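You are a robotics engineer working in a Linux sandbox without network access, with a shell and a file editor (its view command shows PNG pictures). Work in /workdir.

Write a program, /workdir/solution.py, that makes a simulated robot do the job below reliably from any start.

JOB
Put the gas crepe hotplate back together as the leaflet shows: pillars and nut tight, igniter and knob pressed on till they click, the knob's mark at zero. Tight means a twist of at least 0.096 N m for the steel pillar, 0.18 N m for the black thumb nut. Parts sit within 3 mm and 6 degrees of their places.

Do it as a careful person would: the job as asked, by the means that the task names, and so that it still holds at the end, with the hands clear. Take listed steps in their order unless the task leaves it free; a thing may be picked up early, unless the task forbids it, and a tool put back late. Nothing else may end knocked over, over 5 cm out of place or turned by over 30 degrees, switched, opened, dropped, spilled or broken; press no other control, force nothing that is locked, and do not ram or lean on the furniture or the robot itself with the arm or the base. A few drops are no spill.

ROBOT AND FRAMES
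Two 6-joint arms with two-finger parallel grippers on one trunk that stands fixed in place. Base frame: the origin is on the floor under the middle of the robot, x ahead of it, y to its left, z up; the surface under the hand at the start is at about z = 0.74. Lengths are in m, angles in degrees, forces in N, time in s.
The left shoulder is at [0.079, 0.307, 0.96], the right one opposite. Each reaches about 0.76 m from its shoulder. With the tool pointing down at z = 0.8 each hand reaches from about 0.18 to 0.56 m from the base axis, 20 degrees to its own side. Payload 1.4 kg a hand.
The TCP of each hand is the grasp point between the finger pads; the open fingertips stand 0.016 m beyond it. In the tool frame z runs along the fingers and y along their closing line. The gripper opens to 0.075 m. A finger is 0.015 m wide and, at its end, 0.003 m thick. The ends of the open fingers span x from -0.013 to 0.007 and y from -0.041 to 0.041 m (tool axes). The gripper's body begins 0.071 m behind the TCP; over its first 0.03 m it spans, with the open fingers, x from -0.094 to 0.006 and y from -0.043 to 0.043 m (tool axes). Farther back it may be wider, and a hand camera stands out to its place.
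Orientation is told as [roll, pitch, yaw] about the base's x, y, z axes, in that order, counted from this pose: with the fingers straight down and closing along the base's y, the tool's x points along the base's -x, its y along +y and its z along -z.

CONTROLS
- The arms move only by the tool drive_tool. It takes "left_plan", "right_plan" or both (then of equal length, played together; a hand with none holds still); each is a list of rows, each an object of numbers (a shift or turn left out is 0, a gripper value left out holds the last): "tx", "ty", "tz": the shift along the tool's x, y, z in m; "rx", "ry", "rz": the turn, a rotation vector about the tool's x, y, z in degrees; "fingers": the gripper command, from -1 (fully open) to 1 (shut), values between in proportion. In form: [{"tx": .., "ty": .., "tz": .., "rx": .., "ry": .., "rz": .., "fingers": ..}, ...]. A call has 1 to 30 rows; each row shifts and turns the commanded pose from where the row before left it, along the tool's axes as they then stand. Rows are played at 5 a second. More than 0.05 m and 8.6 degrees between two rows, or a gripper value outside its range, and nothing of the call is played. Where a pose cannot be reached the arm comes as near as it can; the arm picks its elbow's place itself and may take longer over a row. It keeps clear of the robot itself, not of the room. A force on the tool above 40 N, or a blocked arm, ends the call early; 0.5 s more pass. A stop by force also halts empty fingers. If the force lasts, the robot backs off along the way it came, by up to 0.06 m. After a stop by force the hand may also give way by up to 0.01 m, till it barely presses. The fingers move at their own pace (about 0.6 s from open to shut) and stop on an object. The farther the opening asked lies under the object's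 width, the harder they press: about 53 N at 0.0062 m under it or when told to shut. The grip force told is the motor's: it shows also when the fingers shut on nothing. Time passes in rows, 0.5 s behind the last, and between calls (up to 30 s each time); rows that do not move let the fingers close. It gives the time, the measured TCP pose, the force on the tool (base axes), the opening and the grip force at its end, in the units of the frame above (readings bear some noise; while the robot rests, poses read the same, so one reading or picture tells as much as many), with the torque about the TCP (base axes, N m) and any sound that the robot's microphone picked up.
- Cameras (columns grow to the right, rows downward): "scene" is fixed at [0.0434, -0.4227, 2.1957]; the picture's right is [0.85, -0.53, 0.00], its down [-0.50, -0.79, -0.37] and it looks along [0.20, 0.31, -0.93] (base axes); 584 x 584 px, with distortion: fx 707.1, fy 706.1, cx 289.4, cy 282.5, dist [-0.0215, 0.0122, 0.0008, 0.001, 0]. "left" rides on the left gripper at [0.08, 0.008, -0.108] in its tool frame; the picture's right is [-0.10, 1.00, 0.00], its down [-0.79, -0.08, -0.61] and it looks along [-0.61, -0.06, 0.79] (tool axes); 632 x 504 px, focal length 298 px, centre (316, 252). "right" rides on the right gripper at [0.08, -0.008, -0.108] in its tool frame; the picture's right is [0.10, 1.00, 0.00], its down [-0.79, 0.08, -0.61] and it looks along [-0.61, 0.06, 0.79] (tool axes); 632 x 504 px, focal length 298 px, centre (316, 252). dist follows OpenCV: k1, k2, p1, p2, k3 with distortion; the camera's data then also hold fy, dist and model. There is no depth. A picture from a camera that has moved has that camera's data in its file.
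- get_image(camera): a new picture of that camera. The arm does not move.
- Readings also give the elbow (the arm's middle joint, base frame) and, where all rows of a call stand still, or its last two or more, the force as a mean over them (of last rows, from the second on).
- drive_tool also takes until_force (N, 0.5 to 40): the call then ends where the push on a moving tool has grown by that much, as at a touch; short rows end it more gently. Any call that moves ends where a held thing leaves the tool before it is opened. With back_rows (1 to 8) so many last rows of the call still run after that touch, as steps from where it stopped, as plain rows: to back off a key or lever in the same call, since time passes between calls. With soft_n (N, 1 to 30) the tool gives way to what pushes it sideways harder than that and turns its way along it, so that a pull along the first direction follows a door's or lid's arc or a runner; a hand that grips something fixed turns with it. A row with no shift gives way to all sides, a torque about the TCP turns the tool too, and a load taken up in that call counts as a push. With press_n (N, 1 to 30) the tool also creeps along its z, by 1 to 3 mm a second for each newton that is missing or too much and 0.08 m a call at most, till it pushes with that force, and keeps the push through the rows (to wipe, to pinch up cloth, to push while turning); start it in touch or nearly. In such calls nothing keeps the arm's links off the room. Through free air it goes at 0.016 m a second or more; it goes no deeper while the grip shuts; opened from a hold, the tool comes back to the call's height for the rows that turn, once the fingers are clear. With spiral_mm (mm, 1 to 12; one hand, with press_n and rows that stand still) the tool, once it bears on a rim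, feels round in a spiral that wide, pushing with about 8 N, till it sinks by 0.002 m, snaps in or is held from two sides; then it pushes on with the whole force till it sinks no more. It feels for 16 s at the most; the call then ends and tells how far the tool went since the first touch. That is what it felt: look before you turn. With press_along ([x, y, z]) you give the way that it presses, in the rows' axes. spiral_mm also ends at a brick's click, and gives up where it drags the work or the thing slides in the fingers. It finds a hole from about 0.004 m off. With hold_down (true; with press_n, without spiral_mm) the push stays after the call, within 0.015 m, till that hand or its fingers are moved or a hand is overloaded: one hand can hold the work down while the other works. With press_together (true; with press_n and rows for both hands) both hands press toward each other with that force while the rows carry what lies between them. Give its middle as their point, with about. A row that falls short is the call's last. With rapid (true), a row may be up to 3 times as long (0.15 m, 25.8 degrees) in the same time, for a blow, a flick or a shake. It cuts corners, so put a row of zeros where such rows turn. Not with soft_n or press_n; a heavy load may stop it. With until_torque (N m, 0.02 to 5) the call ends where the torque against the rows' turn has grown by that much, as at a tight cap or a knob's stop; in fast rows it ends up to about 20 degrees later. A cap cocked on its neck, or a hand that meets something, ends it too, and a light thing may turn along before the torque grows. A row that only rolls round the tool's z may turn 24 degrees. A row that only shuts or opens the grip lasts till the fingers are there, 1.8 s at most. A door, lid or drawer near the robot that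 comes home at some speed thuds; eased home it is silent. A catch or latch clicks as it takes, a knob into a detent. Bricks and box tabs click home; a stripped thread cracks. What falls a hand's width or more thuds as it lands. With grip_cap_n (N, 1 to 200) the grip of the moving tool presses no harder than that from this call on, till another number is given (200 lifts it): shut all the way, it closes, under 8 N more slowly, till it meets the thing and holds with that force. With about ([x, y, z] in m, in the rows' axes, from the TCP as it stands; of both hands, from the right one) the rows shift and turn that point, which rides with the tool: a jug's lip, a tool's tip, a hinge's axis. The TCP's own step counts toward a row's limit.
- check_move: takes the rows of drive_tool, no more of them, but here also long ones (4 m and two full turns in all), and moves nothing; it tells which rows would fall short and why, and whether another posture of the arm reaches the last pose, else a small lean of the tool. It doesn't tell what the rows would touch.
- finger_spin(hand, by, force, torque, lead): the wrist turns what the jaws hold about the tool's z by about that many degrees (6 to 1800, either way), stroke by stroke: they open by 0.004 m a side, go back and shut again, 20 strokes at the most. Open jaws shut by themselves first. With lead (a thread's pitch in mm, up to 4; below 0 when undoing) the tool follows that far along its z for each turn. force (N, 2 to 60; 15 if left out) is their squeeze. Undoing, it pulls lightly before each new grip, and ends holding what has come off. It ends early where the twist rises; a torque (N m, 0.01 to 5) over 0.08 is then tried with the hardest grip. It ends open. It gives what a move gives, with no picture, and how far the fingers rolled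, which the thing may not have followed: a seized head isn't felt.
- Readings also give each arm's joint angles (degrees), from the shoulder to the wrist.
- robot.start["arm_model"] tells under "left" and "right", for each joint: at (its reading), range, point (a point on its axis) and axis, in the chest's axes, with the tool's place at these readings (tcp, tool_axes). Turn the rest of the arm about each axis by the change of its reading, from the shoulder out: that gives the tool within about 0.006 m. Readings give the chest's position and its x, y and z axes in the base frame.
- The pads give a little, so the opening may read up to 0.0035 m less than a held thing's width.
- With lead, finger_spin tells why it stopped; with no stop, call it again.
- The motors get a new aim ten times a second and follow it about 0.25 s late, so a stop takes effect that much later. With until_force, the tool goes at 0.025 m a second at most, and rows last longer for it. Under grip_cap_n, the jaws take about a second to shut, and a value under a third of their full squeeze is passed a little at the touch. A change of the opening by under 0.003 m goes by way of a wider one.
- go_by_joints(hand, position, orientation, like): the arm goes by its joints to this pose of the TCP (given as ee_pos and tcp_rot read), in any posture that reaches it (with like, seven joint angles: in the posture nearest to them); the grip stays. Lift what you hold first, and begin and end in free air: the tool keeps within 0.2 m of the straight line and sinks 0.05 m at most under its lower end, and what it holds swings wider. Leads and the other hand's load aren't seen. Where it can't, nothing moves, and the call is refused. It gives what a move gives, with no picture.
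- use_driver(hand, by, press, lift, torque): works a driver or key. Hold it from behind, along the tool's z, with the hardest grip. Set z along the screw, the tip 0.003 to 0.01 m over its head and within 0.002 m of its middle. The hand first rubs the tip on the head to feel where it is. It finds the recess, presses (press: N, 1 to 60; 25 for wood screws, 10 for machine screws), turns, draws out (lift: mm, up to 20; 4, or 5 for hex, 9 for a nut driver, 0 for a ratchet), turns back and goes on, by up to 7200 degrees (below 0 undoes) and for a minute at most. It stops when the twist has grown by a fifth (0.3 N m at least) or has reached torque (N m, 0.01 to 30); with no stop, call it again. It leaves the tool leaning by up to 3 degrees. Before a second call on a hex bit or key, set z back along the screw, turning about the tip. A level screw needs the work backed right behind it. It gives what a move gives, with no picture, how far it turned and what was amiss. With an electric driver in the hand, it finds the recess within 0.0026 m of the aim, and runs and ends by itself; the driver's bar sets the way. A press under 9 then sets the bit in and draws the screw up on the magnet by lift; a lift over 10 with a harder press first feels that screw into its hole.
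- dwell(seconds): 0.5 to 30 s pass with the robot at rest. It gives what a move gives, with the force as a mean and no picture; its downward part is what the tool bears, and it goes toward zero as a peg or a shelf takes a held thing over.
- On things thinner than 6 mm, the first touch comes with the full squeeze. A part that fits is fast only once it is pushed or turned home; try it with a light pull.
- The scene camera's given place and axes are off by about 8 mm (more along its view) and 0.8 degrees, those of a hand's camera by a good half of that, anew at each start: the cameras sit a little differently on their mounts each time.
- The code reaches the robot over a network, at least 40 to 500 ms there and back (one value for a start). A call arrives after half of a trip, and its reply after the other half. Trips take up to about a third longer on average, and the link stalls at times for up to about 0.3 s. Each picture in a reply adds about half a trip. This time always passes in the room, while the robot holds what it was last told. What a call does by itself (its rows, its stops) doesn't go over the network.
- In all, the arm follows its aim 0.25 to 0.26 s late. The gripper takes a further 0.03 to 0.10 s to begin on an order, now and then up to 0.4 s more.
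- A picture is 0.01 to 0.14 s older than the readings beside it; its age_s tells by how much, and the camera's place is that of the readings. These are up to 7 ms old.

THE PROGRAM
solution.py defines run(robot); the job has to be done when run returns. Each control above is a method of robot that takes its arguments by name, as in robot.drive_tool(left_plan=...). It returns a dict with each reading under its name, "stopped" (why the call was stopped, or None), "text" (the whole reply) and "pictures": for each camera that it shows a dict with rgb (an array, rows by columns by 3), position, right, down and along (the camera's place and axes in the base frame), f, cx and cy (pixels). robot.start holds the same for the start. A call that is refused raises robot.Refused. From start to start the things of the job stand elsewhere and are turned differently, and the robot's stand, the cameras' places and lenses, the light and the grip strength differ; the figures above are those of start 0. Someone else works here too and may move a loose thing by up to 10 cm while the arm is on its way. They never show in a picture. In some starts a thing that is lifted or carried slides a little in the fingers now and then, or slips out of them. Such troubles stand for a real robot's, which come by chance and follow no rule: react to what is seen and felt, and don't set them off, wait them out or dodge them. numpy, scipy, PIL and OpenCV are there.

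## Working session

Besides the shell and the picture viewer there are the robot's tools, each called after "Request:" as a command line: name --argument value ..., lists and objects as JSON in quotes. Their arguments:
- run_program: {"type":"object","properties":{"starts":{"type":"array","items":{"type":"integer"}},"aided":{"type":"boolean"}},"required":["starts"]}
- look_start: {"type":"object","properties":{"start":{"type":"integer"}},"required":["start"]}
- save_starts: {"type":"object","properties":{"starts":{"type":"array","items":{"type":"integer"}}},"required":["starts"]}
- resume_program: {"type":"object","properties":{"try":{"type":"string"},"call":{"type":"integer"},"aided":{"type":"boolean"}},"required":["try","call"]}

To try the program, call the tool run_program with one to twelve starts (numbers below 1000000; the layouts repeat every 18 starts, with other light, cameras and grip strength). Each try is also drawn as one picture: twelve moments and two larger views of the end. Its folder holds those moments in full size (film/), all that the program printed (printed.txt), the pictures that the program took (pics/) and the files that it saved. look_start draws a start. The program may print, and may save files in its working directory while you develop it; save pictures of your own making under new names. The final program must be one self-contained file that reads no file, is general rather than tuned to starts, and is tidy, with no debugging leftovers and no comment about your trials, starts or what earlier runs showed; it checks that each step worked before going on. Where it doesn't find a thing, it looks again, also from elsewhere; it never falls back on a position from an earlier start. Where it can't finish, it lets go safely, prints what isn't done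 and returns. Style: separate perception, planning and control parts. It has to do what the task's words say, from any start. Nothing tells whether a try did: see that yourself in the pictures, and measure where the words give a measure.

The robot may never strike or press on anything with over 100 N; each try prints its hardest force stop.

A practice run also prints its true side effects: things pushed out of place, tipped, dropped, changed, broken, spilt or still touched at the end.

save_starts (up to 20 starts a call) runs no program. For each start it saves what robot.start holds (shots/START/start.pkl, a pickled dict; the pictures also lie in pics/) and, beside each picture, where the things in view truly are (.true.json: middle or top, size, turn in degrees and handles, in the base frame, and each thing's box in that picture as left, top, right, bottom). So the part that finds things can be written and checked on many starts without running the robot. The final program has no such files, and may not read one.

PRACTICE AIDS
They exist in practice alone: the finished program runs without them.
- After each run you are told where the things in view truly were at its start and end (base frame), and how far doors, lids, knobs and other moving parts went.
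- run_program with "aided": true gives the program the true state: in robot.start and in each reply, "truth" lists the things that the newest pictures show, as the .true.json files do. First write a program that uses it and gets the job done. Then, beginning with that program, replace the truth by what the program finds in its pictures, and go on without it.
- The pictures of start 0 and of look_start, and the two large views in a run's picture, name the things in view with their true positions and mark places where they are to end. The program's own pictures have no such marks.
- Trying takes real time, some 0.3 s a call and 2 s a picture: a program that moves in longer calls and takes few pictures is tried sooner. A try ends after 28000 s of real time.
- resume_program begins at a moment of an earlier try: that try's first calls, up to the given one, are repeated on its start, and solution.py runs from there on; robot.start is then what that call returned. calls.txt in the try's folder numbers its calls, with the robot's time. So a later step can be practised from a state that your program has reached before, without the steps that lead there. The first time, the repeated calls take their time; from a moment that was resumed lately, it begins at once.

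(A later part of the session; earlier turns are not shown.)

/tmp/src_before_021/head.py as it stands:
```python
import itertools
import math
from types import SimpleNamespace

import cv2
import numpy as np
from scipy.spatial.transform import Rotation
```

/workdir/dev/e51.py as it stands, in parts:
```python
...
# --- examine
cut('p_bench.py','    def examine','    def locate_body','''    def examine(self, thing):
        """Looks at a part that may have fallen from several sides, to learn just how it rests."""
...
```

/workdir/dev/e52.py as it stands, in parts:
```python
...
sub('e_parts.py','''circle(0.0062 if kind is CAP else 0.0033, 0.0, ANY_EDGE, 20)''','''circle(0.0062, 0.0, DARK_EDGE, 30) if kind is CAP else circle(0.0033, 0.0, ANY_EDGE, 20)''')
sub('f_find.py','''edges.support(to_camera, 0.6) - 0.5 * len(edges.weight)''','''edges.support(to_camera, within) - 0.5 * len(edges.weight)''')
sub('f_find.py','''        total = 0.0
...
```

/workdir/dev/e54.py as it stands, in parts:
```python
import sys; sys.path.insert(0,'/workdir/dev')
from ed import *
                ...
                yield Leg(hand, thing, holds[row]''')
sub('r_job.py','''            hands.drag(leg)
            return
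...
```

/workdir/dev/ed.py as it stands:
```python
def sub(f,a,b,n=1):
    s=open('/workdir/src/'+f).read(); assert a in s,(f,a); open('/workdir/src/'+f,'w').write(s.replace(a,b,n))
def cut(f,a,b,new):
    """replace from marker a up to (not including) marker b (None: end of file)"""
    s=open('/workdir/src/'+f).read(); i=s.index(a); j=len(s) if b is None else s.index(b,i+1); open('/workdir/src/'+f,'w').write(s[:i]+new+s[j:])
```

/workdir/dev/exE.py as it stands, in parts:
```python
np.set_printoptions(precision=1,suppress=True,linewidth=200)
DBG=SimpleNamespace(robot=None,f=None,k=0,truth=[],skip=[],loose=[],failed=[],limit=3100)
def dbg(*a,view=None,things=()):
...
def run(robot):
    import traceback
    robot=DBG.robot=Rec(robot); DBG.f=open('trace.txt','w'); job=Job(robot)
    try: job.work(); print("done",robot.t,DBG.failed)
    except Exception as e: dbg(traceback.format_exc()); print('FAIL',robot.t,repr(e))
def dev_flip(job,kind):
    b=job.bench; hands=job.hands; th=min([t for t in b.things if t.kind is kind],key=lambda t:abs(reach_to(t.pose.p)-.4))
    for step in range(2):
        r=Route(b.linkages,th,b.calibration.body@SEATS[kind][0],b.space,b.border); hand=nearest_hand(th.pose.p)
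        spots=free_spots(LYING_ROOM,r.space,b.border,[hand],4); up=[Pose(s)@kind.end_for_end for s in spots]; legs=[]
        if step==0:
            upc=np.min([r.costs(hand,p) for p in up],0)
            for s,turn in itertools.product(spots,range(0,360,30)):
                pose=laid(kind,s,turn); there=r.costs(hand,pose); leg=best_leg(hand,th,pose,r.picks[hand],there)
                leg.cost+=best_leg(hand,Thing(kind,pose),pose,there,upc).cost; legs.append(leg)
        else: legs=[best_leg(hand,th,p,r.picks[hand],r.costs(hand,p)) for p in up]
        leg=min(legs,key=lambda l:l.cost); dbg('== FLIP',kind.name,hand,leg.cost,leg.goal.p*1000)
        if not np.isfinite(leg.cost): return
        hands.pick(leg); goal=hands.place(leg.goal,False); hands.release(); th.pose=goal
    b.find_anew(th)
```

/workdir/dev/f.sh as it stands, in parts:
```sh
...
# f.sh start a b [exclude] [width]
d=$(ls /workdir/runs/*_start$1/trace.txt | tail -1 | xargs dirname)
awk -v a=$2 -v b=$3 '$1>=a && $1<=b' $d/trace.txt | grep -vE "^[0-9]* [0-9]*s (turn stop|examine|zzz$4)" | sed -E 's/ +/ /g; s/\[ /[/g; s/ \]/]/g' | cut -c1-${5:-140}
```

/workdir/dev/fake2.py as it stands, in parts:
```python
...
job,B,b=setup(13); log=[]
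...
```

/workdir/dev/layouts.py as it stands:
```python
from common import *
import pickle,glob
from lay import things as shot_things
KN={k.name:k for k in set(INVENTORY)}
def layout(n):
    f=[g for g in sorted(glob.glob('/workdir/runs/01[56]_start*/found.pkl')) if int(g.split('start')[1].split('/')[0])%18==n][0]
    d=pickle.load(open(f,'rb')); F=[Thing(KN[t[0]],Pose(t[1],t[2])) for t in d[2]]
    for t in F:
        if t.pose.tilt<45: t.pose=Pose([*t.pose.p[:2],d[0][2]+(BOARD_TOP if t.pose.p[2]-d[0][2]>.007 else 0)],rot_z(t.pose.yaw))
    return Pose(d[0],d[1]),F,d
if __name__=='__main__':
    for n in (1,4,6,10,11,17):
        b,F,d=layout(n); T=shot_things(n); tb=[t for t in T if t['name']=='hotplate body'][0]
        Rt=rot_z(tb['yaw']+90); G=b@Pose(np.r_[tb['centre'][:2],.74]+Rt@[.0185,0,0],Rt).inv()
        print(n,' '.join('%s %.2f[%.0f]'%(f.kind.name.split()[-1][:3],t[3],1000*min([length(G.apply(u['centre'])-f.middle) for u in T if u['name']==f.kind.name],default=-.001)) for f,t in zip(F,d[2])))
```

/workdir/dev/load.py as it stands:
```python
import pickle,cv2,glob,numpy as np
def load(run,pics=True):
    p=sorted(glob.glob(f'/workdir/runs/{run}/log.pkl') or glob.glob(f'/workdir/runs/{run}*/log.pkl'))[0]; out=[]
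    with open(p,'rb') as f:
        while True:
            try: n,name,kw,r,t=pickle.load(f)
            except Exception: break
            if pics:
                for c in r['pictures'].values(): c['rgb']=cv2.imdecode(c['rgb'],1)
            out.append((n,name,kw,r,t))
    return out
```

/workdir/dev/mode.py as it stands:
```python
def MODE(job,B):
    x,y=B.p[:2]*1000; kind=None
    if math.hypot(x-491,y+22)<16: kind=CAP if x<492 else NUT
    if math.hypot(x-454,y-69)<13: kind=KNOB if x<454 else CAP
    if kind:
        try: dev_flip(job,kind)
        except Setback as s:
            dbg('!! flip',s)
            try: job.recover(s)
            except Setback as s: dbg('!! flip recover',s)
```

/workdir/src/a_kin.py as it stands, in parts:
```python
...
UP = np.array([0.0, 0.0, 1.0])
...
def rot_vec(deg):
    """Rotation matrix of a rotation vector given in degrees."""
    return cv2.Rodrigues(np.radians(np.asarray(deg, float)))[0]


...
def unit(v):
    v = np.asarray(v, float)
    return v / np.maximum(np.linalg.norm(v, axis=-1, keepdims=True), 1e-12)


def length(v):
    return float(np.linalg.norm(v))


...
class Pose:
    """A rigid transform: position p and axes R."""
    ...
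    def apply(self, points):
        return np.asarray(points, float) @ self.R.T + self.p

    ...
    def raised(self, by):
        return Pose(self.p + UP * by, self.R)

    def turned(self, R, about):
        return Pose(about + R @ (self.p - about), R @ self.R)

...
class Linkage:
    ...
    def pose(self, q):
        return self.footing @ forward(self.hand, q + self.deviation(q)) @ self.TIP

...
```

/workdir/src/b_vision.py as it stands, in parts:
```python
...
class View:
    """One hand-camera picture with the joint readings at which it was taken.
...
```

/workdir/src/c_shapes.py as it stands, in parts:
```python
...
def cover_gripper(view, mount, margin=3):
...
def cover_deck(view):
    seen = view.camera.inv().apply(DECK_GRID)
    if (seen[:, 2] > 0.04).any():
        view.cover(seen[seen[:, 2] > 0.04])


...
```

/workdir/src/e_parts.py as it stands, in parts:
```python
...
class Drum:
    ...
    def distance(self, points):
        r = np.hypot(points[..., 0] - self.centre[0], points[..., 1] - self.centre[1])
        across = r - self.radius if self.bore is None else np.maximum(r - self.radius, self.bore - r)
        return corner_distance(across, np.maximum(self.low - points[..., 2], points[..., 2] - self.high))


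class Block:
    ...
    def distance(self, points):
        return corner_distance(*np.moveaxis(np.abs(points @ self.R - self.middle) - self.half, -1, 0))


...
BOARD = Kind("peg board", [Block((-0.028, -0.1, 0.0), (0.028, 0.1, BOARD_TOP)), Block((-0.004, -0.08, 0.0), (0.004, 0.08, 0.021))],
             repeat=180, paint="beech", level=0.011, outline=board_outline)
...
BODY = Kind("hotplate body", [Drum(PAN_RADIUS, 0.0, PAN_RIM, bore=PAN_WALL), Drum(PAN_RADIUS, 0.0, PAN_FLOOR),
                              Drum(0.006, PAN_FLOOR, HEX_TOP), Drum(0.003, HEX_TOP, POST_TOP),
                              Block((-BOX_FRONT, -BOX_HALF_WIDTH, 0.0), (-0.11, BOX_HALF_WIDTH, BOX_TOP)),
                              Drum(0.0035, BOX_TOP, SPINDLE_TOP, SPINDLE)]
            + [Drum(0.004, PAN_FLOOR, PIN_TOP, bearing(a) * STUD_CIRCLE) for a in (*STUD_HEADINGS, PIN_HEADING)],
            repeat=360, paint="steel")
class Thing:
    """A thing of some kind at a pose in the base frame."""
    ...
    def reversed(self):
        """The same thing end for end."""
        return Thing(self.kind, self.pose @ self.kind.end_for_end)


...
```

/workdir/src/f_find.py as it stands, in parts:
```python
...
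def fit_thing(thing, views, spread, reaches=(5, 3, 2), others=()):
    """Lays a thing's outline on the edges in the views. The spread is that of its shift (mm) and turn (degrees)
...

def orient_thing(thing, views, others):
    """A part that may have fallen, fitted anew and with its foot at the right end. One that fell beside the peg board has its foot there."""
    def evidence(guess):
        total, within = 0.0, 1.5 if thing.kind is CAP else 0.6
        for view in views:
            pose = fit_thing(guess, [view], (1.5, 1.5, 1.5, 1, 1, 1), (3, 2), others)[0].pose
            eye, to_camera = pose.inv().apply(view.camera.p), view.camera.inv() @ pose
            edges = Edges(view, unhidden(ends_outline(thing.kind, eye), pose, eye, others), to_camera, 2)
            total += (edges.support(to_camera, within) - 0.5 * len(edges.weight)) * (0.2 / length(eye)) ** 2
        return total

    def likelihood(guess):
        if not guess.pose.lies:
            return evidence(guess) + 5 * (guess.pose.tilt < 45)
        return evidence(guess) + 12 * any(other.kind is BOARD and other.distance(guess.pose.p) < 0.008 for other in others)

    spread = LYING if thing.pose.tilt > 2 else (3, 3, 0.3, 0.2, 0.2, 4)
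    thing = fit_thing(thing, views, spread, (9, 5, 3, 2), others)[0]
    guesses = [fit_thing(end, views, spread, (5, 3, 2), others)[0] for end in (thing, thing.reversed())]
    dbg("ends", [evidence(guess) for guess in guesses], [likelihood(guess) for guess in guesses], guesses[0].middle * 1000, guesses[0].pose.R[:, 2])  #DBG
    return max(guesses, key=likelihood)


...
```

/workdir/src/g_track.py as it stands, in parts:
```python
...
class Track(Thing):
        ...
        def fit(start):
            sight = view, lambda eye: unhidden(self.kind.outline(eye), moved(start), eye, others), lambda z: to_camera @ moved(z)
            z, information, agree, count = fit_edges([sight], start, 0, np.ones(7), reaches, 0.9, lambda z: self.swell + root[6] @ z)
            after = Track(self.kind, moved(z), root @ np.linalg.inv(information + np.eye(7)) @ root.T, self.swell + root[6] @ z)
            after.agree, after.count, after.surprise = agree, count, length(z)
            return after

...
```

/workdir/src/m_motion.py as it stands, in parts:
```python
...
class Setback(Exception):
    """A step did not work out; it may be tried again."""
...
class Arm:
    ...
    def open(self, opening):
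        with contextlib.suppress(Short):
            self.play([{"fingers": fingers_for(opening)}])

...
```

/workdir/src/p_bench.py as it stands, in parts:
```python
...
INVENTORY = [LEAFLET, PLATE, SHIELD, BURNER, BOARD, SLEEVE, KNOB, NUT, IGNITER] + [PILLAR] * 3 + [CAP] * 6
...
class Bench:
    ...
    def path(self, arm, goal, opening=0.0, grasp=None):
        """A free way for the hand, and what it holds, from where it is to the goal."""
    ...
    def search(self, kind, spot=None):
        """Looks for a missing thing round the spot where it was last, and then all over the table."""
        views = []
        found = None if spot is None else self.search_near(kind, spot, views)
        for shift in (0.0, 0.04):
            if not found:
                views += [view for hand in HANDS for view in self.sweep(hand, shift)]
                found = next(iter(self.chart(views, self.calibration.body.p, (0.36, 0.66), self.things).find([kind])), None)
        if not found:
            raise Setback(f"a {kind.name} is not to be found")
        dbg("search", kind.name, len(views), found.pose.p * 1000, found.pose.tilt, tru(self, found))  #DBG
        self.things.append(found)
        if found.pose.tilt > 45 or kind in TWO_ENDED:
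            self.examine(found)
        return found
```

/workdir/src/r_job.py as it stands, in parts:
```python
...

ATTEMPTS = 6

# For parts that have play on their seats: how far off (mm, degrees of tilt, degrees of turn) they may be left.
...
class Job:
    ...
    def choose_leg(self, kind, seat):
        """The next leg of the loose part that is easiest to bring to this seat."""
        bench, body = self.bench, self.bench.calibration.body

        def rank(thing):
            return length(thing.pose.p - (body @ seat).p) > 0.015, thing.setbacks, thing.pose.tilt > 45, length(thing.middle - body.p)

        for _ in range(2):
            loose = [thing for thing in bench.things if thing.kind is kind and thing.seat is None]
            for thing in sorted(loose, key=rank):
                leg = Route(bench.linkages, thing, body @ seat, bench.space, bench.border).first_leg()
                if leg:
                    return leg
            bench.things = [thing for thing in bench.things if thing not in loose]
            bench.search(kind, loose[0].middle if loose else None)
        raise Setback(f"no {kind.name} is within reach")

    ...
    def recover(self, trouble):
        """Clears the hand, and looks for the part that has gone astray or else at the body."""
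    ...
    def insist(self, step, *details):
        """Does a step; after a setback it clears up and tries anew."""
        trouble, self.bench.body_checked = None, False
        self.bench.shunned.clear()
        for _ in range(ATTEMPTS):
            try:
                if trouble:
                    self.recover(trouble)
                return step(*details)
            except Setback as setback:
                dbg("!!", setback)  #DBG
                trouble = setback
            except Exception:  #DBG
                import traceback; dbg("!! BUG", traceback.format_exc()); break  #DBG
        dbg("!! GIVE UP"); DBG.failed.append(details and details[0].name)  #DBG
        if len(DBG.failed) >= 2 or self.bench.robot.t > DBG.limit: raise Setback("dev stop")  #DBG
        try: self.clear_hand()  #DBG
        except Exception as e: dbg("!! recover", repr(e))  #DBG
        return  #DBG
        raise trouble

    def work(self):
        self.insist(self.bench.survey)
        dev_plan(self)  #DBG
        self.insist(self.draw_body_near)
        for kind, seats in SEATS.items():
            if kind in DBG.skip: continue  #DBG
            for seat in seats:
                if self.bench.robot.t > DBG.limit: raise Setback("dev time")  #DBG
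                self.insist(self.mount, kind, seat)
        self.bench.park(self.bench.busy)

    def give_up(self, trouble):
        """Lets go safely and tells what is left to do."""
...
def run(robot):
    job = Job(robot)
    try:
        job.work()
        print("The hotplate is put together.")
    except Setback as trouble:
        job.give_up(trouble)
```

```bash
cd /workdir/dev; python3 - <<'EOF'
import sys; sys.path.insert(0,'/workdir/dev')
from ed import *
sub('f_find.py','''    thing = fit_thing(thing, views, spread, (9, 5, 3, 2), others)[0]
    guesses = [fit_thing(end, views, spread, (5, 3, 2), others)[0] for end in (thing, thing.reversed())]
''','''    thing = fit_thing(thing, views, spread, (9, 5, 3, 2), others)[0]
    starts = [thing] + [propped(thing, slope) for slope in (-18, -12, -6, 6, 12, 18) if thing.pose.lies]
    thing = max((fit_thing(start, views, spread, (5, 3, 2), others) for start in starts), key=lambda fit: fit[1])[0]
    guesses = [fit_thing(end, views, spread, (5, 3, 2), others)[0] for end in (thing, thing.reversed())]
''')
sub('f_find.py','''def orient_thing(''','''def propped(thing, slope):
    """A lying part after one of its ends has been raised, as if it lay on another thing's edge."""
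    turn = rot_vec(unit(np.cross(UP, thing.pose.R[:, 2])) * slope)
    return Thing(thing.kind, thing.pose.turned(turn, thing.middle).raised(thing.kind.height / 2 * abs(math.sin(math.radians(slope)))))


def orient_thing(''')
EOF
cat > z47.py <<'EOF'
from common import *
import pickle,glob,time
np.set_printoptions(precision=1,suppress=True,linewidth=220)
KN={k.name:k for k in set(INVENTORY)}
def entries(f):
    with open(f,'rb') as f:
        while True:
            try: yield pickle.load(f)
            except Exception: return
for run in sys.argv[1:]:
    run=glob.glob('/workdir/runs/*_start'+run)[-1]
    d=pickle.load(open(run+'/found.pkl','rb')); F=[Thing(KN[t[0]],Pose(t[1],t[2])) for t in d[2]]+[Thing(BODY,Pose(d[0],d[1]))]
    pics=[]; groups={}
    for e in entries(run+'/log.pkl'):
        if e[0]>110: break
        if e[1]=='get_image': pics.append(e)
        if e[1]=='note' and e[2]['tag']=='examine':
            cam=Pose(*e[2]['camera'])
            p=min(pics[-9:][::-1],key=lambda p:round(length(np.array(list(p[3]['pictures'].values())[0]['position'])-cam.p),3))
            hand=p[2]['camera']; pic=dict(p[3]['pictures'][hand]); pic['rgb']=cv2.imdecode(pic['rgb'],1)
            v=View(pic,hand,.075); v.camera=cam; v.mount=Pose(*e[2]['mount']); cover_gripper(v,v.mount); cover_deck(v)
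            groups.setdefault(e[0],[]).append((v,e[2]['things'][0],p[3].get('truth')))
    for n,g in groups.items():
        name,p,R=g[0][1]; th=Thing(KN[name],Pose(p,R)); views=[x[0] for x in g]
        others=[o for o in F if length(o.middle-th.middle)>.008 and length((o.middle-th.middle)[:2])<o.kind.radius+th.kind.radius+.08]
        tr=min([t for x in g for t in x[2] or [] if t['name']==name],key=lambda t:length(np.array(t['centre'])-th.middle))
        t0=time.time(); r=orient_thing(th,views,others)
        print(run[-3:],n,name,'old tilt %.0f'%th.pose.tilt,'new %.0f'%r.pose.tilt,'true',tr['tilt'],'dot %.2f'%(r.pose.R[:,2]@th.pose.R[:,2]),(r.middle-th.middle)*1000,'%.2f'%fit_thing(th,views,np.ones(6)*.01,(2,),others)[1],'%.2f'%fit_thing(r,views,np.ones(6)*.01,(2,),others)[1],'%.1fs'%(time.time()-t0))
EOF
cat common.py; python3 z47.py 206 201 202 203 205 207 182 183 188 195 197
```

```text
import sys,glob
for _f in ['head.py']+sorted(x.split('/')[-1] for x in glob.glob('/workdir/src/[a-y]_*.py')):
    exec(compile(open('/workdir/src/'+_f).read(),'/workdir/src/'+_f,'exec'))
from load import load
np.set_printoptions(precision=4,suppress=True,linewidth=170)
def views(run):
    V=[];w={'left':.075,'right':.075}
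    for n,name,kw,r,t in load(run):
        for h in HANDS: w[h]=r.get(h+'_width',w[h])
        if name!='get_image' or kw['camera']=='scene': continue
        h=kw['camera']; v=View(r['pictures'][h],h,w[h]); v.n=n; v.truth=r.get('truth'); V.append(v)
    return V
def draw(v,items,s=2,box=None):
    im=cv2.resize(v.rgb.astype(np.uint8),None,fx=s,fy=s,interpolation=cv2.INTER_CUBIC)
    for uv,col in items:
        for u in np.reshape(uv,(-1,2)):
            if np.abs(u).max()<3000: cv2.circle(im,tuple(np.rint(((u+.5)*s-.5)*8).astype(int)),8,col,-1,cv2.LINE_AA,3)
    if box is not None: im=im[int(box[1]*s):int(box[3]*s),int(box[0]*s):int(box[2]*s)]
    return im
def tile(ims,cols,path='/workdir/view/a.png'):
    h=max(i.shape[0] for i in ims);w=max(i.shape[1] for i in ims)
    ims=[np.pad(i,((0,h-i.shape[0]),(0,w-i.shape[1]),(0,0))) for i in ims]
    while len(ims)%cols: ims.append(ims[0]*0)
    cv2.imwrite(path,np.vstack([np.hstack(ims[i:i+cols]) for i in range(0,len(ims),cols)])[...,::-1])
def ortho_img(v,pose,x0,x1,y0,y1,z,res=.00025):
    """top view: rows = +x downward, cols = +y"""
    X,Y=np.meshgrid(np.arange(x0,x1,res),np.arange(y0,y1,res),indexing='ij')
    return cv2.remap(v.rgb,np.float32(v.project(pose.apply(np.stack([X,Y,0*X+z],-1)))),None,1)
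def plot(curves,xr,yr,size=200):
    im=np.full((size,size,3),255,np.uint8); f=lambda x,y:np.c_[(np.array(x)-xr[0])/(xr[1]-xr[0])*size,(yr[1]-np.array(y))/(yr[1]-yr[0])*size].astype(np.int32)
    cv2.rectangle(im,(0,0),(size-1,size-1),(0,0,0))
    for x,y,c in curves: cv2.polylines(im,[f(x,y)],False,c,1,cv2.LINE_AA)
    return im
def calibrated(run,hands=('left',),count=5):
    V=views(run); C=Calibration(); first=True
    for h in hands:
        W=[v for v in V if v.hand==h][:count]; C.learn_mount(W)
        if first: C.put_body(Pose(find_red_box(W[0],C.table)+[.145,0,0]),15,6); first=False
        for v in W: C.place_view(v); C.sight_body(v); C.solve(True)
    return C
def find_red_box(v,t): return max(red_patches(v,t),key=lambda p:-abs(p[1]))
def dbg(*a,**k): print(*[np.round(np.array(x,float),2).tolist() if isinstance(x,list) else x for x in a])
ends [26.5, 16.41] [38.5, 16.41] [409.7 485.3 751.1] [0.2 1.  0. ]
206 77 steel pillar old tilt 89 new 89 true 90 dot 1.00 [-0. -0. -0.] 0.72 0.72 0.5s
ends [30.79, 33.24] [30.79, 45.24] [459.2 329.3 757.4] [-1.   0.1 -0.2]
206 86 steel pillar old tilt 93 new 78 true 78 dot -0.99 [-0.6 -0.8  4.2] 0.52 0.67 0.7s
ends [82.07, 10.23] [94.07, 10.23] [316.9 271.8 750.7] [-1.  -0.1  0. ]
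201 81 white igniter old tilt 90 new 90 true 90 dot 1.00 [0. 0. 0.] 0.74 0.74 0.5sTraceback (most recent call last):
  File "/workdir/dev/z47.py", line 12, in <module>
    d=pickle.load(open(run+'/found.pkl','rb')); F=[Thing(KN[t[0]],Pose(t[1],t[2])) for t in d[2]]+[Thing(BODY,Pose(d[0],d[1]))]
                  ~~~~^^^^^^^^^^^^^^^^^^^^^^^
FileNotFoundError: [Errno 2] No such file or directory: '/workdir/runs/025_start202/found.pkl'
```

```bash
cd /workdir/dev; sed -i "s#glob.glob('/workdir/runs/\*_start'+run)\[-1\]#sorted(glob.glob('/workdir/runs/02[1-4]_start'+run))[-1]#" z47.py; python3 z47.py 202 203 205 207 182 183 188 195 197 2>&1 | cut -c1-140
```

```text
ends [65.57, -16.28] [77.57, -16.28] [231.5 293.3 749.4] [-1.  -0.2 -0. ]
205 87 white igniter old tilt 90 new 90 true 90 dot 1.00 [-0. -0.  0.] 0.82 0.82 0.5s
ends [44.55, 58.37] [56.55, 58.37] [414.3 279.5 756.6] [1.  0.  0.2]
207 77 steel pillar old tilt 81 new 103 true 76 dot -1.00 [-0.9 -0.2  2.2] 0.61 0.58 0.6s
Traceback (most recent call last):
  File "/workdir/dev/z47.py", line 14, in <module>
    for e in entries(run+'/log.pkl'):
             ~~~~~~~^^^^^^^^^^^^^^^^
  File "/workdir/dev/z47.py", line 6, in entries
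    with open(f,'rb') as f:
         ~~~~^^^^^^^^
FileNotFoundError: [Errno 2] No such file or directory: '/workdir/runs/023_start182/log.pkl'
```

```bash
cd /workdir; cat src/m_motion.py | sed -n 1,168p; cat src/head.py
```

```text
# ======================================================================================
# Control: moving the arms
# ======================================================================================

ROW_SHIFT, ROW_TURN, ROW_JOINT, ROWS_PER_CALL = 0.045, 8.4, 10.0, 30
ROW_KEYS = ("tx", "ty", "tz", "rx", "ry", "rz")
STIFFNESS = np.radians([80.0, 80.0, 80.0, 10.0, 10.0, 10.0])
DITHER = np.array([0.3, 0.8, -0.7, 0.6, 0.6, 0.5])


class Setback(Exception):
    """A step did not work out; it may be tried again."""


class Short(Setback):
    """An arm did not get as far as it was told to."""


class Blocked(Setback):
    """No free way was found, and nothing has moved."""


def fingers_for(opening):
    return float(np.clip(1 - 2 * opening / MAX_OPENING, -1, 1))


def strain(hand, q, force, point):
    """How far beyond q the joints must aim to exert a force at a point (tool frame), in degrees."""
    here = forward(hand, q).apply(point)
    levers = np.array([forward(hand, q + d).apply(point) - here for d in np.eye(6) * 0.01]) / math.radians(0.01)
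    return levers @ force / STIFFNESS


class Arm:
    """One arm. All poses given to it and told by it are true ones, corrected by the calibration.

    The joints stick within a few tenths of a degree of their aim. A fading dither leaves them in
    the middle of that play, where the readings also tell where the aim is."""

    def __init__(self, robot, hand, calibration):
        self.robot, self.hand, self.calibration = robot, hand, calibration
        self.load, self.drift, self.sounds = None, Pose(), ""
        camera = View(robot.start["pictures"][hand], hand, 0.0).camera
        offset = camera.p - (read_pose(robot.start, hand) @ MOUNT[hand]).p
        self.advance = offset @ camera.R[:, 2]
        self.bias = offset - self.advance * camera.R[:, 2]
        self.absorb(robot.start)
        self.aim = self.q

    def absorb(self, reply):
        self.reply = reply
        self.q = inverse(self.hand, read_pose(reply, self.hand).shifted(self.bias))
        self.opening, self.squeezing = reply[self.hand + "_width"], reply[self.hand + "_gripper_force"] > 5
        self.sounds += str(reply.get("heard", ""))
        return reply

    @property
    def linkage(self):
        return self.calibration.linkage(self.hand, self.drift)

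    @property
    def pose(self):
        return self.linkage.pose(self.q)

    def rows(self, joints, shift=ROW_SHIFT, turn=ROW_TURN):
        """Rows that lead the aim through these joint angles; the aim is taken to follow them."""
        rows = []
        for goal in map(self.linkage.clamped, joints):
            for count in itertools.count(1 + int(np.abs(goal - self.aim).max() / ROW_JOINT)):
                chain = [forward(self.hand, self.aim + (goal - self.aim) * k / count) for k in range(count + 1)]
                steps = [a.inv() @ b for a, b in zip(chain, chain[1:])]
                if all(length(step.p) <= shift and length(vec_of(step.R)) <= turn for step in steps):
                    break
            rows += [dict(zip(ROW_KEYS, map(float, np.r_[step.p, vec_of(step.R)]))) for step in steps]
            self.aim = goal
        return rows

    def play(self, rows, **options):
        for first in range(0, len(rows), ROWS_PER_CALL):
            try:
                reply = self.absorb(self.robot.drive_tool(**{self.hand + "_plan": rows[first:first + ROWS_PER_CALL]}, **options))
            except self.robot.Refused as refusal:
                reply = {"stopped": str(refusal)}
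            short = [reply[key] for key in reply if "out of reach" in key]
            if reply["stopped"] or short:
                ends = JOINT_RANGE[range(6), np.argmin(np.abs(JOINT_RANGE.T - self.q), 0)]
                self.aim = np.where([f"joint {k + 1} at its end" in str(short) and abs(ends[k] - self.q[k]) < 15 for k in range(6)], ends, self.q)
                raise (Setback if reply["stopped"] else Short)(f"the {self.hand} arm stopped: {reply['stopped'] or short[0]}")

    def joints(self, poses):
        linkage = self.linkage
        return [self.loaded(linkage.joints(pose)) for pose in poses]

    def loaded(self, q):
        return q if self.load is None else q + strain(self.hand, q, *self.load)

    def move(self, *poses, opening=None, shift=ROW_SHIFT, turn=ROW_TURN, rest=0, **options):
        """Moves through these poses. Before a rest it slows down, so that the arm is not left swinging."""
        joints = self.joints(poses)
        if rest:
            last = joints[-1] - [self.aim, *joints][-2]
            joints[-1:] = [joints[-1] - last * share * 4 / max(np.abs(last).max(), 4) for share in (1.0, 0.35, 0.0)]
        rows = self.rows(joints, shift, turn) + [{} for _ in range(rest)]
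        if opening is not None:
            rows[0]["fingers"] = fingers_for(opening)
        self.play(rows, **options)

    @staticmethod
    def steadiness(q):
        """The nearer the elbow is to straight, the less sure are its readings, and the sooner a shake reads as a force."""
        return np.clip((q[2] - FOREARM_BEND) / 34, 0.3, 1)

    def dither(self, q):
        return DITHER * [1, self.steadiness(q), self.steadiness(q), 1, 1, 1]

    def settle(self, *poses, within=0.9, tries=3, shake=1.0, opening=None, **pace):
        """Moves in free air through these poses and brings the tool exactly to the last."""
        joints = self.joints(poses)
        for attempt in range(tries):
            dither = self.dither(joints[-1]) * shake
            fading = [joints[-1] + dither * size * (-1) ** k for k, size in enumerate(np.linspace(1, 0.25, 8))]
            rows = self.rows(joints, **pace) + self.rows(fading + joints[-1:])
            if opening is not None:
                rows[0]["fingers"], opening = fingers_for(opening), None
            self.play(rows)
            self.aim, joints = self.aim + (self.loaded(self.q) - self.aim) * (0.6 if attempt else 0.9), joints[-1:]
            if length(poses[-1].minus(self.pose) * [1, 1, 0.4, 1, 1, 0.5]) < within:
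                break

    def creep(self, *poses, shake=0.6, rest=0, **options):
        """A slow move through close poses; a steady dither keeps the joints from sticking."""
        joints = self.joints(poses)
        shaken = [q + self.dither(q) * shake * (-1) ** k for k, q in enumerate(joints)]
        self.play(self.rows(shaken + joints[-1:]) + [{} for _ in range(rest)], **options)

    def turn(self, *poses, torque):
        """Turns what the fingers hold through these poses. Tells whether it resisted with this torque."""
        try:
            self.move(*poses, until_torque=torque)
        except Setback as stop:
            dbg("turn stop", str(stop)[22:80])  #DBG
            if self.opening < 0.003 or not any(words in str(stop) for words in ("torque grew", "left the tool")):
                raise
            return True
        return False

    def regrip(self, *poses, opening, force):
        """Opens the fingers, moves through these poses and shuts them again."""
        self.play([{"fingers": fingers_for(opening)}] + self.rows(self.joints(poses)) + [{}, {}, {"fingers": 1.0}], grip_cap_n=force)

    def twist(self, point):  #DBG
        force, moment = (np.array(self.reply[self.hand + key]) for key in ("_wrist_force", "_moment"))  #DBG
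        return float((moment + np.cross(self.pose.p - point, force))[2])  #DBG

    def relax(self):
        """Takes all strain off the tool where it is."""
        self.load = None
        self.play(self.rows([self.q], shift=0.004))

    def grip(self, force):
        with contextlib.suppress(Short):
            self.play([{"fingers": 1.0}], grip_cap_n=force)

    def open(self, opening):
        with contextlib.suppress(Short):
            self.play([{"fingers": fingers_for(opening)}])

    def picture(self):
import contextlib
import functools
import itertools
import math
from types import SimpleNamespace

import cv2
import numpy as np
```

```bash
cd /workdir/dev; cat > z48.py <<'EOF'
from common import *
import pickle,glob,re
KN={k.name:k for k in set(INVENTORY)}
rows=[]
for f in sorted(glob.glob('/workdir/runs/0[12]*_start*/found.pkl')):
    n=int(f.split('start')[1].split('/')[0]); r=f.split('/')[3][:3]
    d=pickle.load(open(f,'rb')); F=[Thing(KN[t[0]],Pose(t[1],t[2])) for t in d[2]]
    B=[t for t in F if t.kind is BOARD]
    if not B: continue
    tr=open(f.replace('found.pkl','trace.txt')).read()
    ends=re.findall(r'ends (\[.*?\]) (\[.*?\])',tr.split('survey')[0])
    for k,t in enumerate([t for t in F if t.pose.lies]):
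        top=t.pose.apply(UP*t.kind.height)
        rows.append((n%18,r,n,t.kind.name[-7:],'tilt %.0f foot %.0f top %.0f'%(t.pose.tilt,B[0].distance(t.pose.p)*1000,B[0].distance(top)*1000),ends[k][0] if k<len(ends) else '',tr.count('pillar does not go on'),tr.count('igniter does not')))
for r in sorted(rows): 
    if r[1]>='017': print(*r)
EOF
python3 z48.py
```

```text
Traceback (most recent call last):
  File "/workdir/dev/z48.py", line 10, in <module>
    tr=open(f.replace('found.pkl','trace.txt')).read()
       ~~~~^^^^^^^^^^^^^^^^^^^^^^^^^^^^^^^^^^^^
FileNotFoundError: [Errno 2] No such file or directory: '/workdir/runs/015_start36/trace.txt'
```

```bash
cd /workdir/dev; sed -i "s#tr=open(f.replace('found.pkl','trace.txt')).read()#import os; g=f.replace('found.pkl','trace.txt'); tr=open(g).read() if os.path.exists(g) else ''#; s#if r\[1\]>='017': print#print#" z48.py; python3 z48.py
```

```text
0 015 36  pillar tilt 94 foot 2 top 64  0 0
0 018 90  pillar tilt 102 foot 7 top 68  0 0
0 021 144  pillar tilt 90 foot 3 top 66 [27.27, 14.76] 1 0
3 015 39 igniter tilt 90 foot 0 top 59  0 0
3 021 129 igniter tilt 87 foot 1 top 60 [80.49, 24.03] 0 1
3 023 183 igniter tilt 90 foot 1 top 60 [101.55, 17.15] 0 0
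3 024 201 igniter tilt 90 foot 2 top 61 [81.21, 11.54] 0 0
5 021 131  pillar tilt 92 foot 47 top 54 [-12.11, -9.28] 0 0
7 015 43 igniter tilt 89 foot 2 top 60  0 0
7 021 133 igniter tilt 90 foot 2 top 61 [30.39, 58.73] 0 0
7 022 169 igniter tilt 90 foot 3 top 62 [79.43, -0.82] 0 0
7 024 205 igniter tilt 90 foot 3 top 62 [62.67, -15.78] 0 0
8 015 44  pillar tilt 93 foot 4 top 71  0 0
8 015 44  pillar tilt 93 foot 68 top 1  0 0
8 021 134  pillar tilt 86 foot 4 top 70 [-15.39, -17.22] 0 0
8 021 134  pillar tilt 91 foot 2 top 69 [25.1, 5.22] 0 0
8 023 188  pillar tilt 100 foot 67 top -1 [12.12, 28.56] 0 0
8 023 188  pillar tilt 89 foot 2 top 69 [41.45, 30.64] 0 0
8 024 206  pillar tilt 89 foot 1 top 68 [23.49, 12.27] 0 0
8 024 206  pillar tilt 93 foot 67 top -0 [-18.39, -1.74] 0 0
9 015 45  pillar tilt 83 foot 3 top 70  0 0
9 021 135  pillar tilt 77 foot 2 top 70 [54.14, 26.34] 0 0
9 022 171  pillar tilt 78 foot 3 top 71 [49.21, 50.33] 0 0
9 024 207  pillar tilt 81 foot 4 top 71 [56.32, 63.9] 0 0
14 015 50  pillar tilt 96 foot 69 top 1  0 0
14 021 140  pillar tilt 91 foot 1 top 69 [34.1, 56.09] 0 0
14 022 176  pillar tilt 91 foot 3 top 70 [6.53, 33.8] 0 0
15 015 51 igniter tilt 89 foot 2 top 61  0 0
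15 021 141 igniter tilt 89 foot 7 top 66 [62.74, -30.5] 0 0
15 023 195 igniter tilt 90 foot 5 top 64 [65.05, 24.72] 0 0
```

```bash
cd /workdir/dev; python3 - <<'EOF'
import sys; sys.path.insert(0,'/workdir/dev')
from ed import *
sub('f_find.py','evidence(guess) + 12 * any(','evidence(guess) + 30 * any(')
sub('m_motion.py','''def fingers_for(''','''class Missing(Setback):
    """A long search did not turn up a part that can be reached."""


def fingers_for(''')
sub('p_bench.py','raise Setback(f"a {kind.name} is not to be found")','raise Missing(f"a {kind.name} is not to be found")')
sub('r_job.py','raise Setback(f"no {kind.name} is within reach")','raise Missing(f"no {kind.name} is within reach")')
sub('r_job.py','''ATTEMPTS = 6
''','''ATTEMPTS = 7
TROUBLES = (Setback, ValueError, LookupError, ArithmeticError, cv2.error)
''')
cut('r_job.py','''        trouble, self.bench.body_checked = None, False
''','''    def work(self):''','''        trouble, patience, self.bench.body_checked = None, ATTEMPTS, False
        self.bench.shunned.clear()
        while patience > 0:
            try:
                if trouble:
                    self.recover(trouble)
                return step(*details)
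            except TROUBLES as setback:
                dbg("!!", setback)  #DBG
                if not isinstance(setback, Setback): import traceback; dbg("!! BUG", traceback.format_exc())  #DBG
                if self.bench.robot.t > DBG.limit: raise Setback("dev time")  #DBG
                trouble, patience = setback, patience - (4 if isinstance(setback, Missing) else 1)
        raise trouble

''')
sub('r_job.py','''            except Setback as setback:
                print(f"While''','''            except TROUBLES as setback:
                print(f"While''')
sub('r_job.py','''    except Setback as trouble:
        job.give_up''','''    except TROUBLES as trouble:
        job.give_up''')
EOF
cat ed.py; grep -n "def insist" -A22 ../src/r_job.py
echo "def MODE(job,B): pass" > mode.py
python3 - <<'EOF'
s=open('/workdir/dev/exE.py').read()
s=s[:s.index('def dev_flip')]
s=s.replace("limit=3100","limit=2800").replace("    except Exception as e: dbg(traceback.format_exc()); print('FAIL',robot.t,repr(e))","    except TROUBLES as e: dbg('!! GIVE UP',repr(e)); job.give_up(e)\n    except Exception as e: dbg(traceback.format_exc()); print('FAIL',robot.t,repr(e))")
open('/workdir/dev/exE.py','w').write(s)
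EOF
tail -8 exE.py; python3 build.py rec.py exE.py mode.py; python3 names.py | grep undefined; cat fake2.py | head -60
```

```text
def sub(f,a,b,n=1):
    s=open('/workdir/src/'+f).read(); assert a in s,(f,a); open('/workdir/src/'+f,'w').write(s.replace(a,b,n))
def cut(f,a,b,new):
    """replace from marker a up to (not including) marker b (None: end of file)"""
    s=open('/workdir/src/'+f).read(); i=s.index(a); j=len(s) if b is None else s.index(b,i+1); open('/workdir/src/'+f,'w').write(s[:i]+new+s[j:])
168:    def insist(self, step, *details):
169-        """Does a step; after a setback it clears up and tries anew."""
170-        trouble, patience, self.bench.body_checked = None, ATTEMPTS, False
171-        self.bench.shunned.clear()
172-        while patience > 0:
173-            try:
174-                if trouble:
175-                    self.recover(trouble)
176-                return step(*details)
177-            except TROUBLES as setback:
178-                dbg("!!", setback)  #DBG
179-                if not isinstance(setback, Setback): import traceback; dbg("!! BUG", traceback.format_exc())  #DBG
180-                if self.bench.robot.t > DBG.limit: raise Setback("dev time")  #DBG
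181-                trouble, patience = setback, patience - (4 if isinstance(setback, Missing) else 1)
182-        raise trouble
183-
184-    def work(self):
185-        self.insist(self.bench.survey)
186-        dev_plan(self)  #DBG
187-        self.insist(self.draw_body_near)
188-        for kind, seats in SEATS.items():
189-            if kind in DBG.skip: continue  #DBG
190-            for seat in seats:
    pickle.dump((B.p,B.R,[(t.kind.name,t.pose.p,t.pose.R,t.merit) for t in b.things],b.border,b.calibration.x),open('found.pkl','wb'))
    MODE(job,B)
def run(robot):
    import traceback
    robot=DBG.robot=Rec(robot); DBG.f=open('trace.txt','w'); job=Job(robot)
    try: job.work(); print("done",robot.t,DBG.failed)
    except TROUBLES as e: dbg('!! GIVE UP',repr(e)); job.give_up(e)
    except Exception as e: dbg(traceback.format_exc()); print('FAIL',robot.t,repr(e))
from fake import *
import fake
job,B,b=setup(13); log=[]
def q(*a,**k):
    if a[0] in('==','strokes','== turn burner','!!','!! stuck','drag to','== FLIP') : print(R.n,'%.0f'%R.t,*[np.round(x,1) if isinstance(x,np.ndarray) else x for x in a])
common.dbg=q
for kind,seats in SEATS.items():
    if kind is NUT: break
    for t,s in zip([t for t in B.things if t.kind is kind],seats): t.pose=b@s; t.seat=s
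cnt=[0]
def fitted(self,*a,**k):
    p=self.pose
    if self.kind is BURNER and cnt[0]<1: cnt[0]+=1; p=p@Pose(R=rot_z(9))
    t=self.at(p); t.agree,t.count=80,90; return t
Track.fitted=fitted; Calibration.sight_body=lambda *a,**k:True
Bench.find_anew=lambda s,t:t
Grasp.firm=property(lambda s:True)
Hands.lower=lambda s,g:0.0
old=Arm.turn
def turn(s,*p,torque):
    if B.seated(NUT).screwed>2100: return True
    return old(s,*p,torque=torque)
Arm.turn=turn
R.held=.027; job.mount(NUT,SEATS[NUT][0]); print('nut done',B.seated(NUT).fast)
R.held=.025; job.mount(CAP,SEATS[CAP][0])
import itertools
exec(open('exE.py').read().split('def run(robot)')[1].split('\n',5)[5],common.__dict__)
common.dev_flip(job,KNOB)
def press(s,g,h,f): s.arm.sounds+='click'; return 0
Grasp.press=press
R.held=.035; job.mount(KNOB,SEATS[KNOB][0])
```

```bash
cd /workdir/dev; (timeout 560 python3 p14.py all 0 1 2 3 4 5 6 7 8 > /tmp/p14_new_a.txt 2>&1 &) ; timeout 560 python3 p14.py all 9 10 11 12 13 14 15 16 17 > /tmp/p14_new_b.txt 2>&1; sleep 5; cat /tmp/p14_new_a.txt /tmp/p14_new_b.txt
```

```text
0 pil:l10/10(0.3)[140@20,100@37] pil:l0/0(0.0)[200@0,115@30] pil:Ll30/60(6.2)>l0/0(0.0)[200@0,200@0] ign:l10/10(1.1) shi:r8/8(1.1) sle:r44/44(5.9)>l0/0(0.3) bur:r20/20(0.7) nut:r10/10(0.3)[200@0,145@20] cap:l10/10(0.5) cap:l10/10(0.2) cap:l0/0(0.0) cap:r0/0(0.0) cap:r10/10(0.2) cap:r0/0(0.0) pla:l18/18(0.9) kno:l12/12(5.3) 21s
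1 pil:l0/0(0.0)[200@10,50@50] pil:l0/0(0.0)[200@0,75@50] pil:l0/0(0.0)[200@0,200@10] ign:l10/10(1.1) shi:l8/8(1.1) sle:r37/37(4.1) bur:r37/37(2.3) nut:l50/50(6.7)>l0/0(0.1)[200@0,70@37] cap:l0/0(0.0) cap:l20/20(1.0) cap:l0/0(0.0) cap:l0/0(0.0) cap:l20/20(1.6) cap:l10/10(0.2) pla:l27/27(1.5) kno:l12/12(5.1) 11s
2 pil:l70/70(49.0)[-,-] pil:l30/30(2.1)[95@37,40@50] pil:l20/20(5.6)>r30/30(2.4)[50@50,85@37] ign:l30/30(3.5) shi:r45/45(4.4) sle:r50/50(13.9) bur:r50/50(4.3) nut:r50/50(13.3)[50@50,55@54] cap:l54/54(20.8) cap:NONE cap:l44/44(8.0) cap:r44/44(8.2) cap:r0/0(6.3)>l37/37(3.8) cap:r37/37(3.9) pla:l46/46(5.1) kno:l20/20(1.4) 10s
3 pil:l44/44(8.0)[60@44,55@50] pil:l0/0(0.0)[200@10,85@37] pil:l20/20(1.3)[105@30,200@10] ign:Ll0/0(8.3)>l45/45(7.1)>l10/10(1.3) shi:r8/8(1.1) sle:rD65/65(12.8)>r50/50(8.7)>l30/30(1.8) bur:r30/30(1.6) nut:r50/50(8.1)>l20/20(1.5)[105@30,95@37] cap:l30/30(1.7) cap:r37/37(3.8) cap:l30/30(1.6) cap:r20/20(1.2) cap:r20/20(1.5) cap:r10/10(0.6) pla:l36/36(3.2) kno:r20/20(1.3) 24s
4 pil:l37/37(3.8)[70@37,95@37] pil:l0/0(0.0)[200@0,145@20] pil:l20/20(0.9)[115@30,200@0] ign:l0/0(1.1) shi:r8/8(1.1) sle:r30/30(2.4) bur:r10/10(0.6) nut:r20/20(0.8)[135@30,165@20] cap:r54/54(10.6)>l20/20(1.1) cap:r20/20(0.7) cap:l0/0(0.0) cap:r0/0(0.0) cap:r54/54(9.4)>r0/0(0.0) cap:r0/0(0.0) pla:l18/18(0.9) kno:l20/20(1.7) 13s
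5 pil:l0/0(0.0)[200@0,70@37] pil:l10/10(0.3)[200@0,95@37] pil:l0/0(0.0)[200@0,200@0] ign:l20/20(2.1) shi:l8/8(1.1) sle:l0/0(0.4) bur:r30/30(1.5) nut:r20/20(1.0)[200@0,120@30] cap:l0/0(0.0) cap:r30/30(1.6) cap:l20/20(0.7) cap:l30/30(3.7) cap:r30/30(1.8) cap:r20/20(0.8) pla:l18/18(0.9) kno:l0/0(7.8)>l12/12(5.3) 12s
6 pil:l0/0(0.1)[165@20,20@50] pil:l0/0(0.0)[200@0,55@50] pil:l0/0(0.0)[200@0,145@30] ign:l10/10(1.1) shi:l8/8(1.1) sle:r10/10(3.0)>l0/0(0.3) bur:l30/30(1.5) nut:r50/50(6.6)>l0/0(0.1)[200@0,75@44] cap:l44/44(5.7)>l0/0(0.0) cap:l20/20(0.9) cap:l20/20(0.7) cap:l0/0(0.0) cap:r0/0(2.5)>l0/0(0.0) cap:r30/30(1.6) pla:l27/27(1.5) kno:l20/20(1.5) 16s
7 pil:l10/10(0.4)[140@30,75@37] pil:l0/0(0.0)[200@0,100@30] pil:l0/0(0.0)[200@0,200@0] ign:Ll21/20(9.0)>l45/45(6.9)>l10/10(1.1) shi:l8/8(1.1) sle:r20/20(1.2) bur:r20/20(0.8) nut:r37/37(4.3)[200@0,130@30] cap:l38/38(3.0) cap:r20/20(1.1) cap:l20/20(1.0) cap:l0/0(0.0) cap:r10/10(0.3) cap:r30/30(1.6) pla:l18/18(0.9) kno:l20/20(7.4)>l14/14(4.2) 22s
9 pil:r30/30(3.4)[85@44,85@37] pil:l0/0(0.0)[200@0,135@20] pil:Ll13/70(11.2)>r0/0(0.0)[110@30,200@0] ign:l0/0(1.1) shi:r8/8(1.1) sle:r0/0(0.5) bur:r20/20(0.7) nut:r37/37(4.1)[125@30,160@20] cap:r30/30(1.6) cap:r20/20(0.8) cap:l0/0(0.1) cap:r0/0(0.0) cap:r0/0(0.0) cap:r0/0(0.0) pla:l18/18(0.9) kno:l0/0(3.8)>l20/20(1.3) 15s
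10 pil:l30/30(1.8)[85@37,55@44] pil:l0/0(0.0)[200@0,95@37] pil:l10/10(0.2)[150@20,200@10] ign:l0/0(1.1) shi:r8/8(1.1) sle:r37/37(4.1) bur:r30/30(1.5) nut:r30/30(1.6)[160@20,115@37] cap:r37/37(4.0) cap:l30/30(1.6) cap:r0/0(2.5)>l0/0(0.0) cap:r10/10(0.3) cap:r44/44(5.7)>l0/0(0.0) cap:r10/10(0.3) pla:l18/18(0.9) kno:r20/20(1.3) 15s
11 pil:l20/20(0.7)[130@30,75@37] pil:l0/0(0.0)[200@0,100@30] pil:l0/0(0.0)[200@0,200@0] ign:l10/10(1.1) shi:r8/8(1.1) sle:l10/10(1.1) bur:r20/20(0.8) nut:r44/44(5.9)>l0/0(0.1)[200@0,130@30] cap:l30/30(1.6) cap:l20/20(0.7) cap:l10/10(0.2) cap:r0/0(0.0) cap:r10/10(0.2) cap:r10/10(0.2) pla:l18/18(0.9) kno:l20/20(5.7)>l20/20(2.6) 13s
12 pil:l10/10(0.2)[155@20,15@65] pil:l0/0(0.0)[200@0,55@50] MISSING ign:l10/10(1.1) shi:r13/13(1.9) sle:l0/0(0.3) bur:l20/20(0.7) nut:r0/0(2.6)>l0/0(0.1)[200@0,70@44] cap:l0/0(0.0) cap:l10/10(0.8) cap:l0/0(0.0) cap:lD53/53(10.2)>l50/50(8.3)>l0/0(0.0) cap:l0/0(0.0) cap:l0/0(0.0) pla:l18/18(1.3) kno:l20/20(1.3) 16s
13 pil:r37/37(3.8)[15@55,90@44] pil:l10/10(0.4)[145@30,150@20] pil:l0/0(2.5)>r0/0(0.0)[55@44,200@0] ign:r20/20(1.6) shi:r8/8(1.2) sle:r20/20(1.1) bur:r50/50(4.1) nut:rD63/63(14.1)>r54/54(8.2)>r10/10(0.4)[80@44,135@20] cap:r30/30(1.6) cap:r30/30(1.6) cap:r20/20(1.0) cap:r0/0(0.0) cap:r0/0(0.0) cap:r0/0(0.1) pla:l27/27(1.5) kno:l20/20(1.3) 14s
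14 pil:l30/30(1.6)[100@30,65@44] pil:l0/0(0.0)[200@0,85@37] pil:Ll0/0(9.7)>l45/45(4.8)[200@10,200@10] ign:l10/10(1.1) shi:r38/38(3.4) sle:r30/30(1.8) bur:r30/30(1.5) nut:r30/30(1.6)[200@10,115@37] cap:l10/10(0.5) cap:r30/30(1.7) cap:r54/54(10.8)>l0/0(0.0) cap:l10/10(0.4) cap:l0/0(0.0) cap:r10/10(0.3) pla:l18/18(0.9) kno:l0/0(3.8)>l20/20(1.3) 20s
15 pil:l44/44(8.1)[60@50,40@50] pil:l0/0(0.0)[200@10,85@37] pil:l30/30(2.1)[100@37,170@20] ign:Ll35/55(10.5)>l10/10(1.3) shi:r8/8(1.1) sle:rD65/65(14.9)>r54/54(10.4)>l30/30(1.8) bur:r30/30(2.0) nut:rD60/60(9.7)>r44/44(7.4)>l30/30(1.6)[105@37,90@37] cap:l37/37(3.8) cap:r37/37(4.0) cap:l20/20(0.9) cap:r30/30(1.6) cap:r30/30(1.6) cap:r20/20(0.7) pla:l27/27(1.6) kno:l20/20(1.5) 20s
16 pil:l30/30(2.9)[75@37,-] pil:l0/0(0.0)[200@0,35@65] pil:l0/0(0.0)[200@10,90@37] ign:l0/0(1.1) shi:r50/50(6.8) sle:rD63/63(9.9)>r50/50(7.3)>l0/0(0.6) bur:r54/54(4.8) nut:r44/44(6.7)>l10/10(0.3)[160@20,45@54] cap:l20/20(1.3) cap:l30/30(3.1) cap:l0/0(0.0) cap:r10/10(3.1)>l10/10(0.4) cap:l0/0(0.1) cap:l30/30(2.3) pla:l18/18(8.6)>l46/46(5.1) kno:l20/20(1.3) 16s
17 pil:l0/0(6.3)>r37/37(3.8)[15@55,85@44] pil:l10/10(0.3)[135@20,145@20] pil:l0/0(2.5)>r0/0(0.0)[55@44,200@0] ign:r20/20(1.6) shi:r8/8(1.3) sle:r50/50(8.5)>r20/20(1.1) bur:r10/10(0.6) nut:r30/30(1.6)[85@44,145@30] cap:r30/30(1.6) cap:r30/30(1.6) cap:r20/20(0.9) cap:r0/0(0.2) cap:r0/0(0.0) cap:r0/0(0.1) pla:l27/27(1.5) kno:r20/20(1.3) 15s
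```

```bash
cd /workdir/dev; sleep 10; python3 - <<'EOF'
def rd(*f):
    d={}
    for x in f:
        for l in open(x):
            w=l.split()
            if w and w[0].isdigit(): d[int(w[0])]=w[1:-1]
            else: print(l.rstrip()[:200])
    return d
import re
a=rd('/tmp/p14_old_a.txt','/tmp/p14_old_b.txt'); b=rd('/tmp/p14_new_a.txt','/tmp/p14_new_b.txt')
for n in sorted(b):
    f=lambda s:re.sub(r'\(.*?\)|\[.*?\]','',s)
    print(n,' | '.join('%s => %s'%(x,y) for x,y in zip(a[n],b[n]) if f(x)!=f(y) and (x.count('>')!=y.count('>') or 'L' in x or 'NONE' in x+y or 'D' in x+y)))
print(b.get(8))
EOF
sed -i '/^import itertools/,/^common.dev_flip/d' fake2.py; timeout 300 python3 fake2.py 2>&1 | tail -12
```

```text
0 kno:l0/0(12.3)>l30/30(9.8) => kno:l12/12(5.3)
1 
2 
3 
4 
5 kno:l0/0(30.4) => kno:l0/0(7.8)>l12/12(5.3)
6 
7 
8 pil:Ll3/0(8.3)>l45/45(4.7)[165@20,80@44] => pil:Ll3/0(8.3)>l40/50(5.4)[165@20,80@44]
9 
10 
11 
12 
13 
14 pil:Ll10/10(8.5)>l45/45(3.3)[200@10,200@10] => pil:Ll0/0(9.7)>l45/45(4.8)[200@10,200@10]
15 
16 
17 
['pil:l50/50(13.1)[35@50,20@55]', 'pil:Ll3/0(8.3)>l40/50(5.4)[165@20,80@44]', 'pil:Ll25/65(8.7)>r10/10(0.4)[85@37,140@30]', 'ign:l20/20(1.6)', 'shi:r45/45(4.4)', 'sle:r37/37(4.1)', 'bur:r37/37(2.3)', 'nut:l30/30(2.5)[85@37,85@44]', 'cap:r20/20(7.7)>l37/37(4.2)', 'cap:r44/44(8.0)', 'cap:r0/0(4.1)>l30/30(1.6)', 'cap:r30/30(1.7)', 'cap:r30/30(1.8)', 'cap:r37/37(3.9)', 'pla:l36/36(3.2)', 'kno:l0/0(3.8)>l20/20(1.3)']
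0 0 == black thumb nut right False drag cost 13.9 lean 63/63 [ 767.9 -170.3  741.2] [ 743.4 -187.7  741.2]
11 22 drag to [-40.9 -20.9 -35.7  -0.5   6.2  -1. ] [-24.5 -17.4   0. ] [0, 0, 0]
13 24 == black thumb nut right False  cost 8.2 lean 54/54 [ 727.  -191.2  741.2] [ 480. -460.  740.]
30 52 == black thumb nut right True  cost 0.7 lean 10/10 [ 480. -460.  740.] 
48 81 strokes right 450.0 315.0 19.999999999999993
93 241 strokes right 450.0 315.0 19.999999999999993
104 259 == turn burner right [ 3.8  8.4  0.   0.   0.  -9. ] 0.16326530612244813
115 276 strokes right 450.0 315.0 19.999999999999993
nut done True
127 293 == brass flame cap right True  cost 1.6 lean 30/30 [319.  -47.2 741.2] 
145 321 == gas knob right True  cost 0.9 lean 10/10 [355.9  98.4 741.2] 
```

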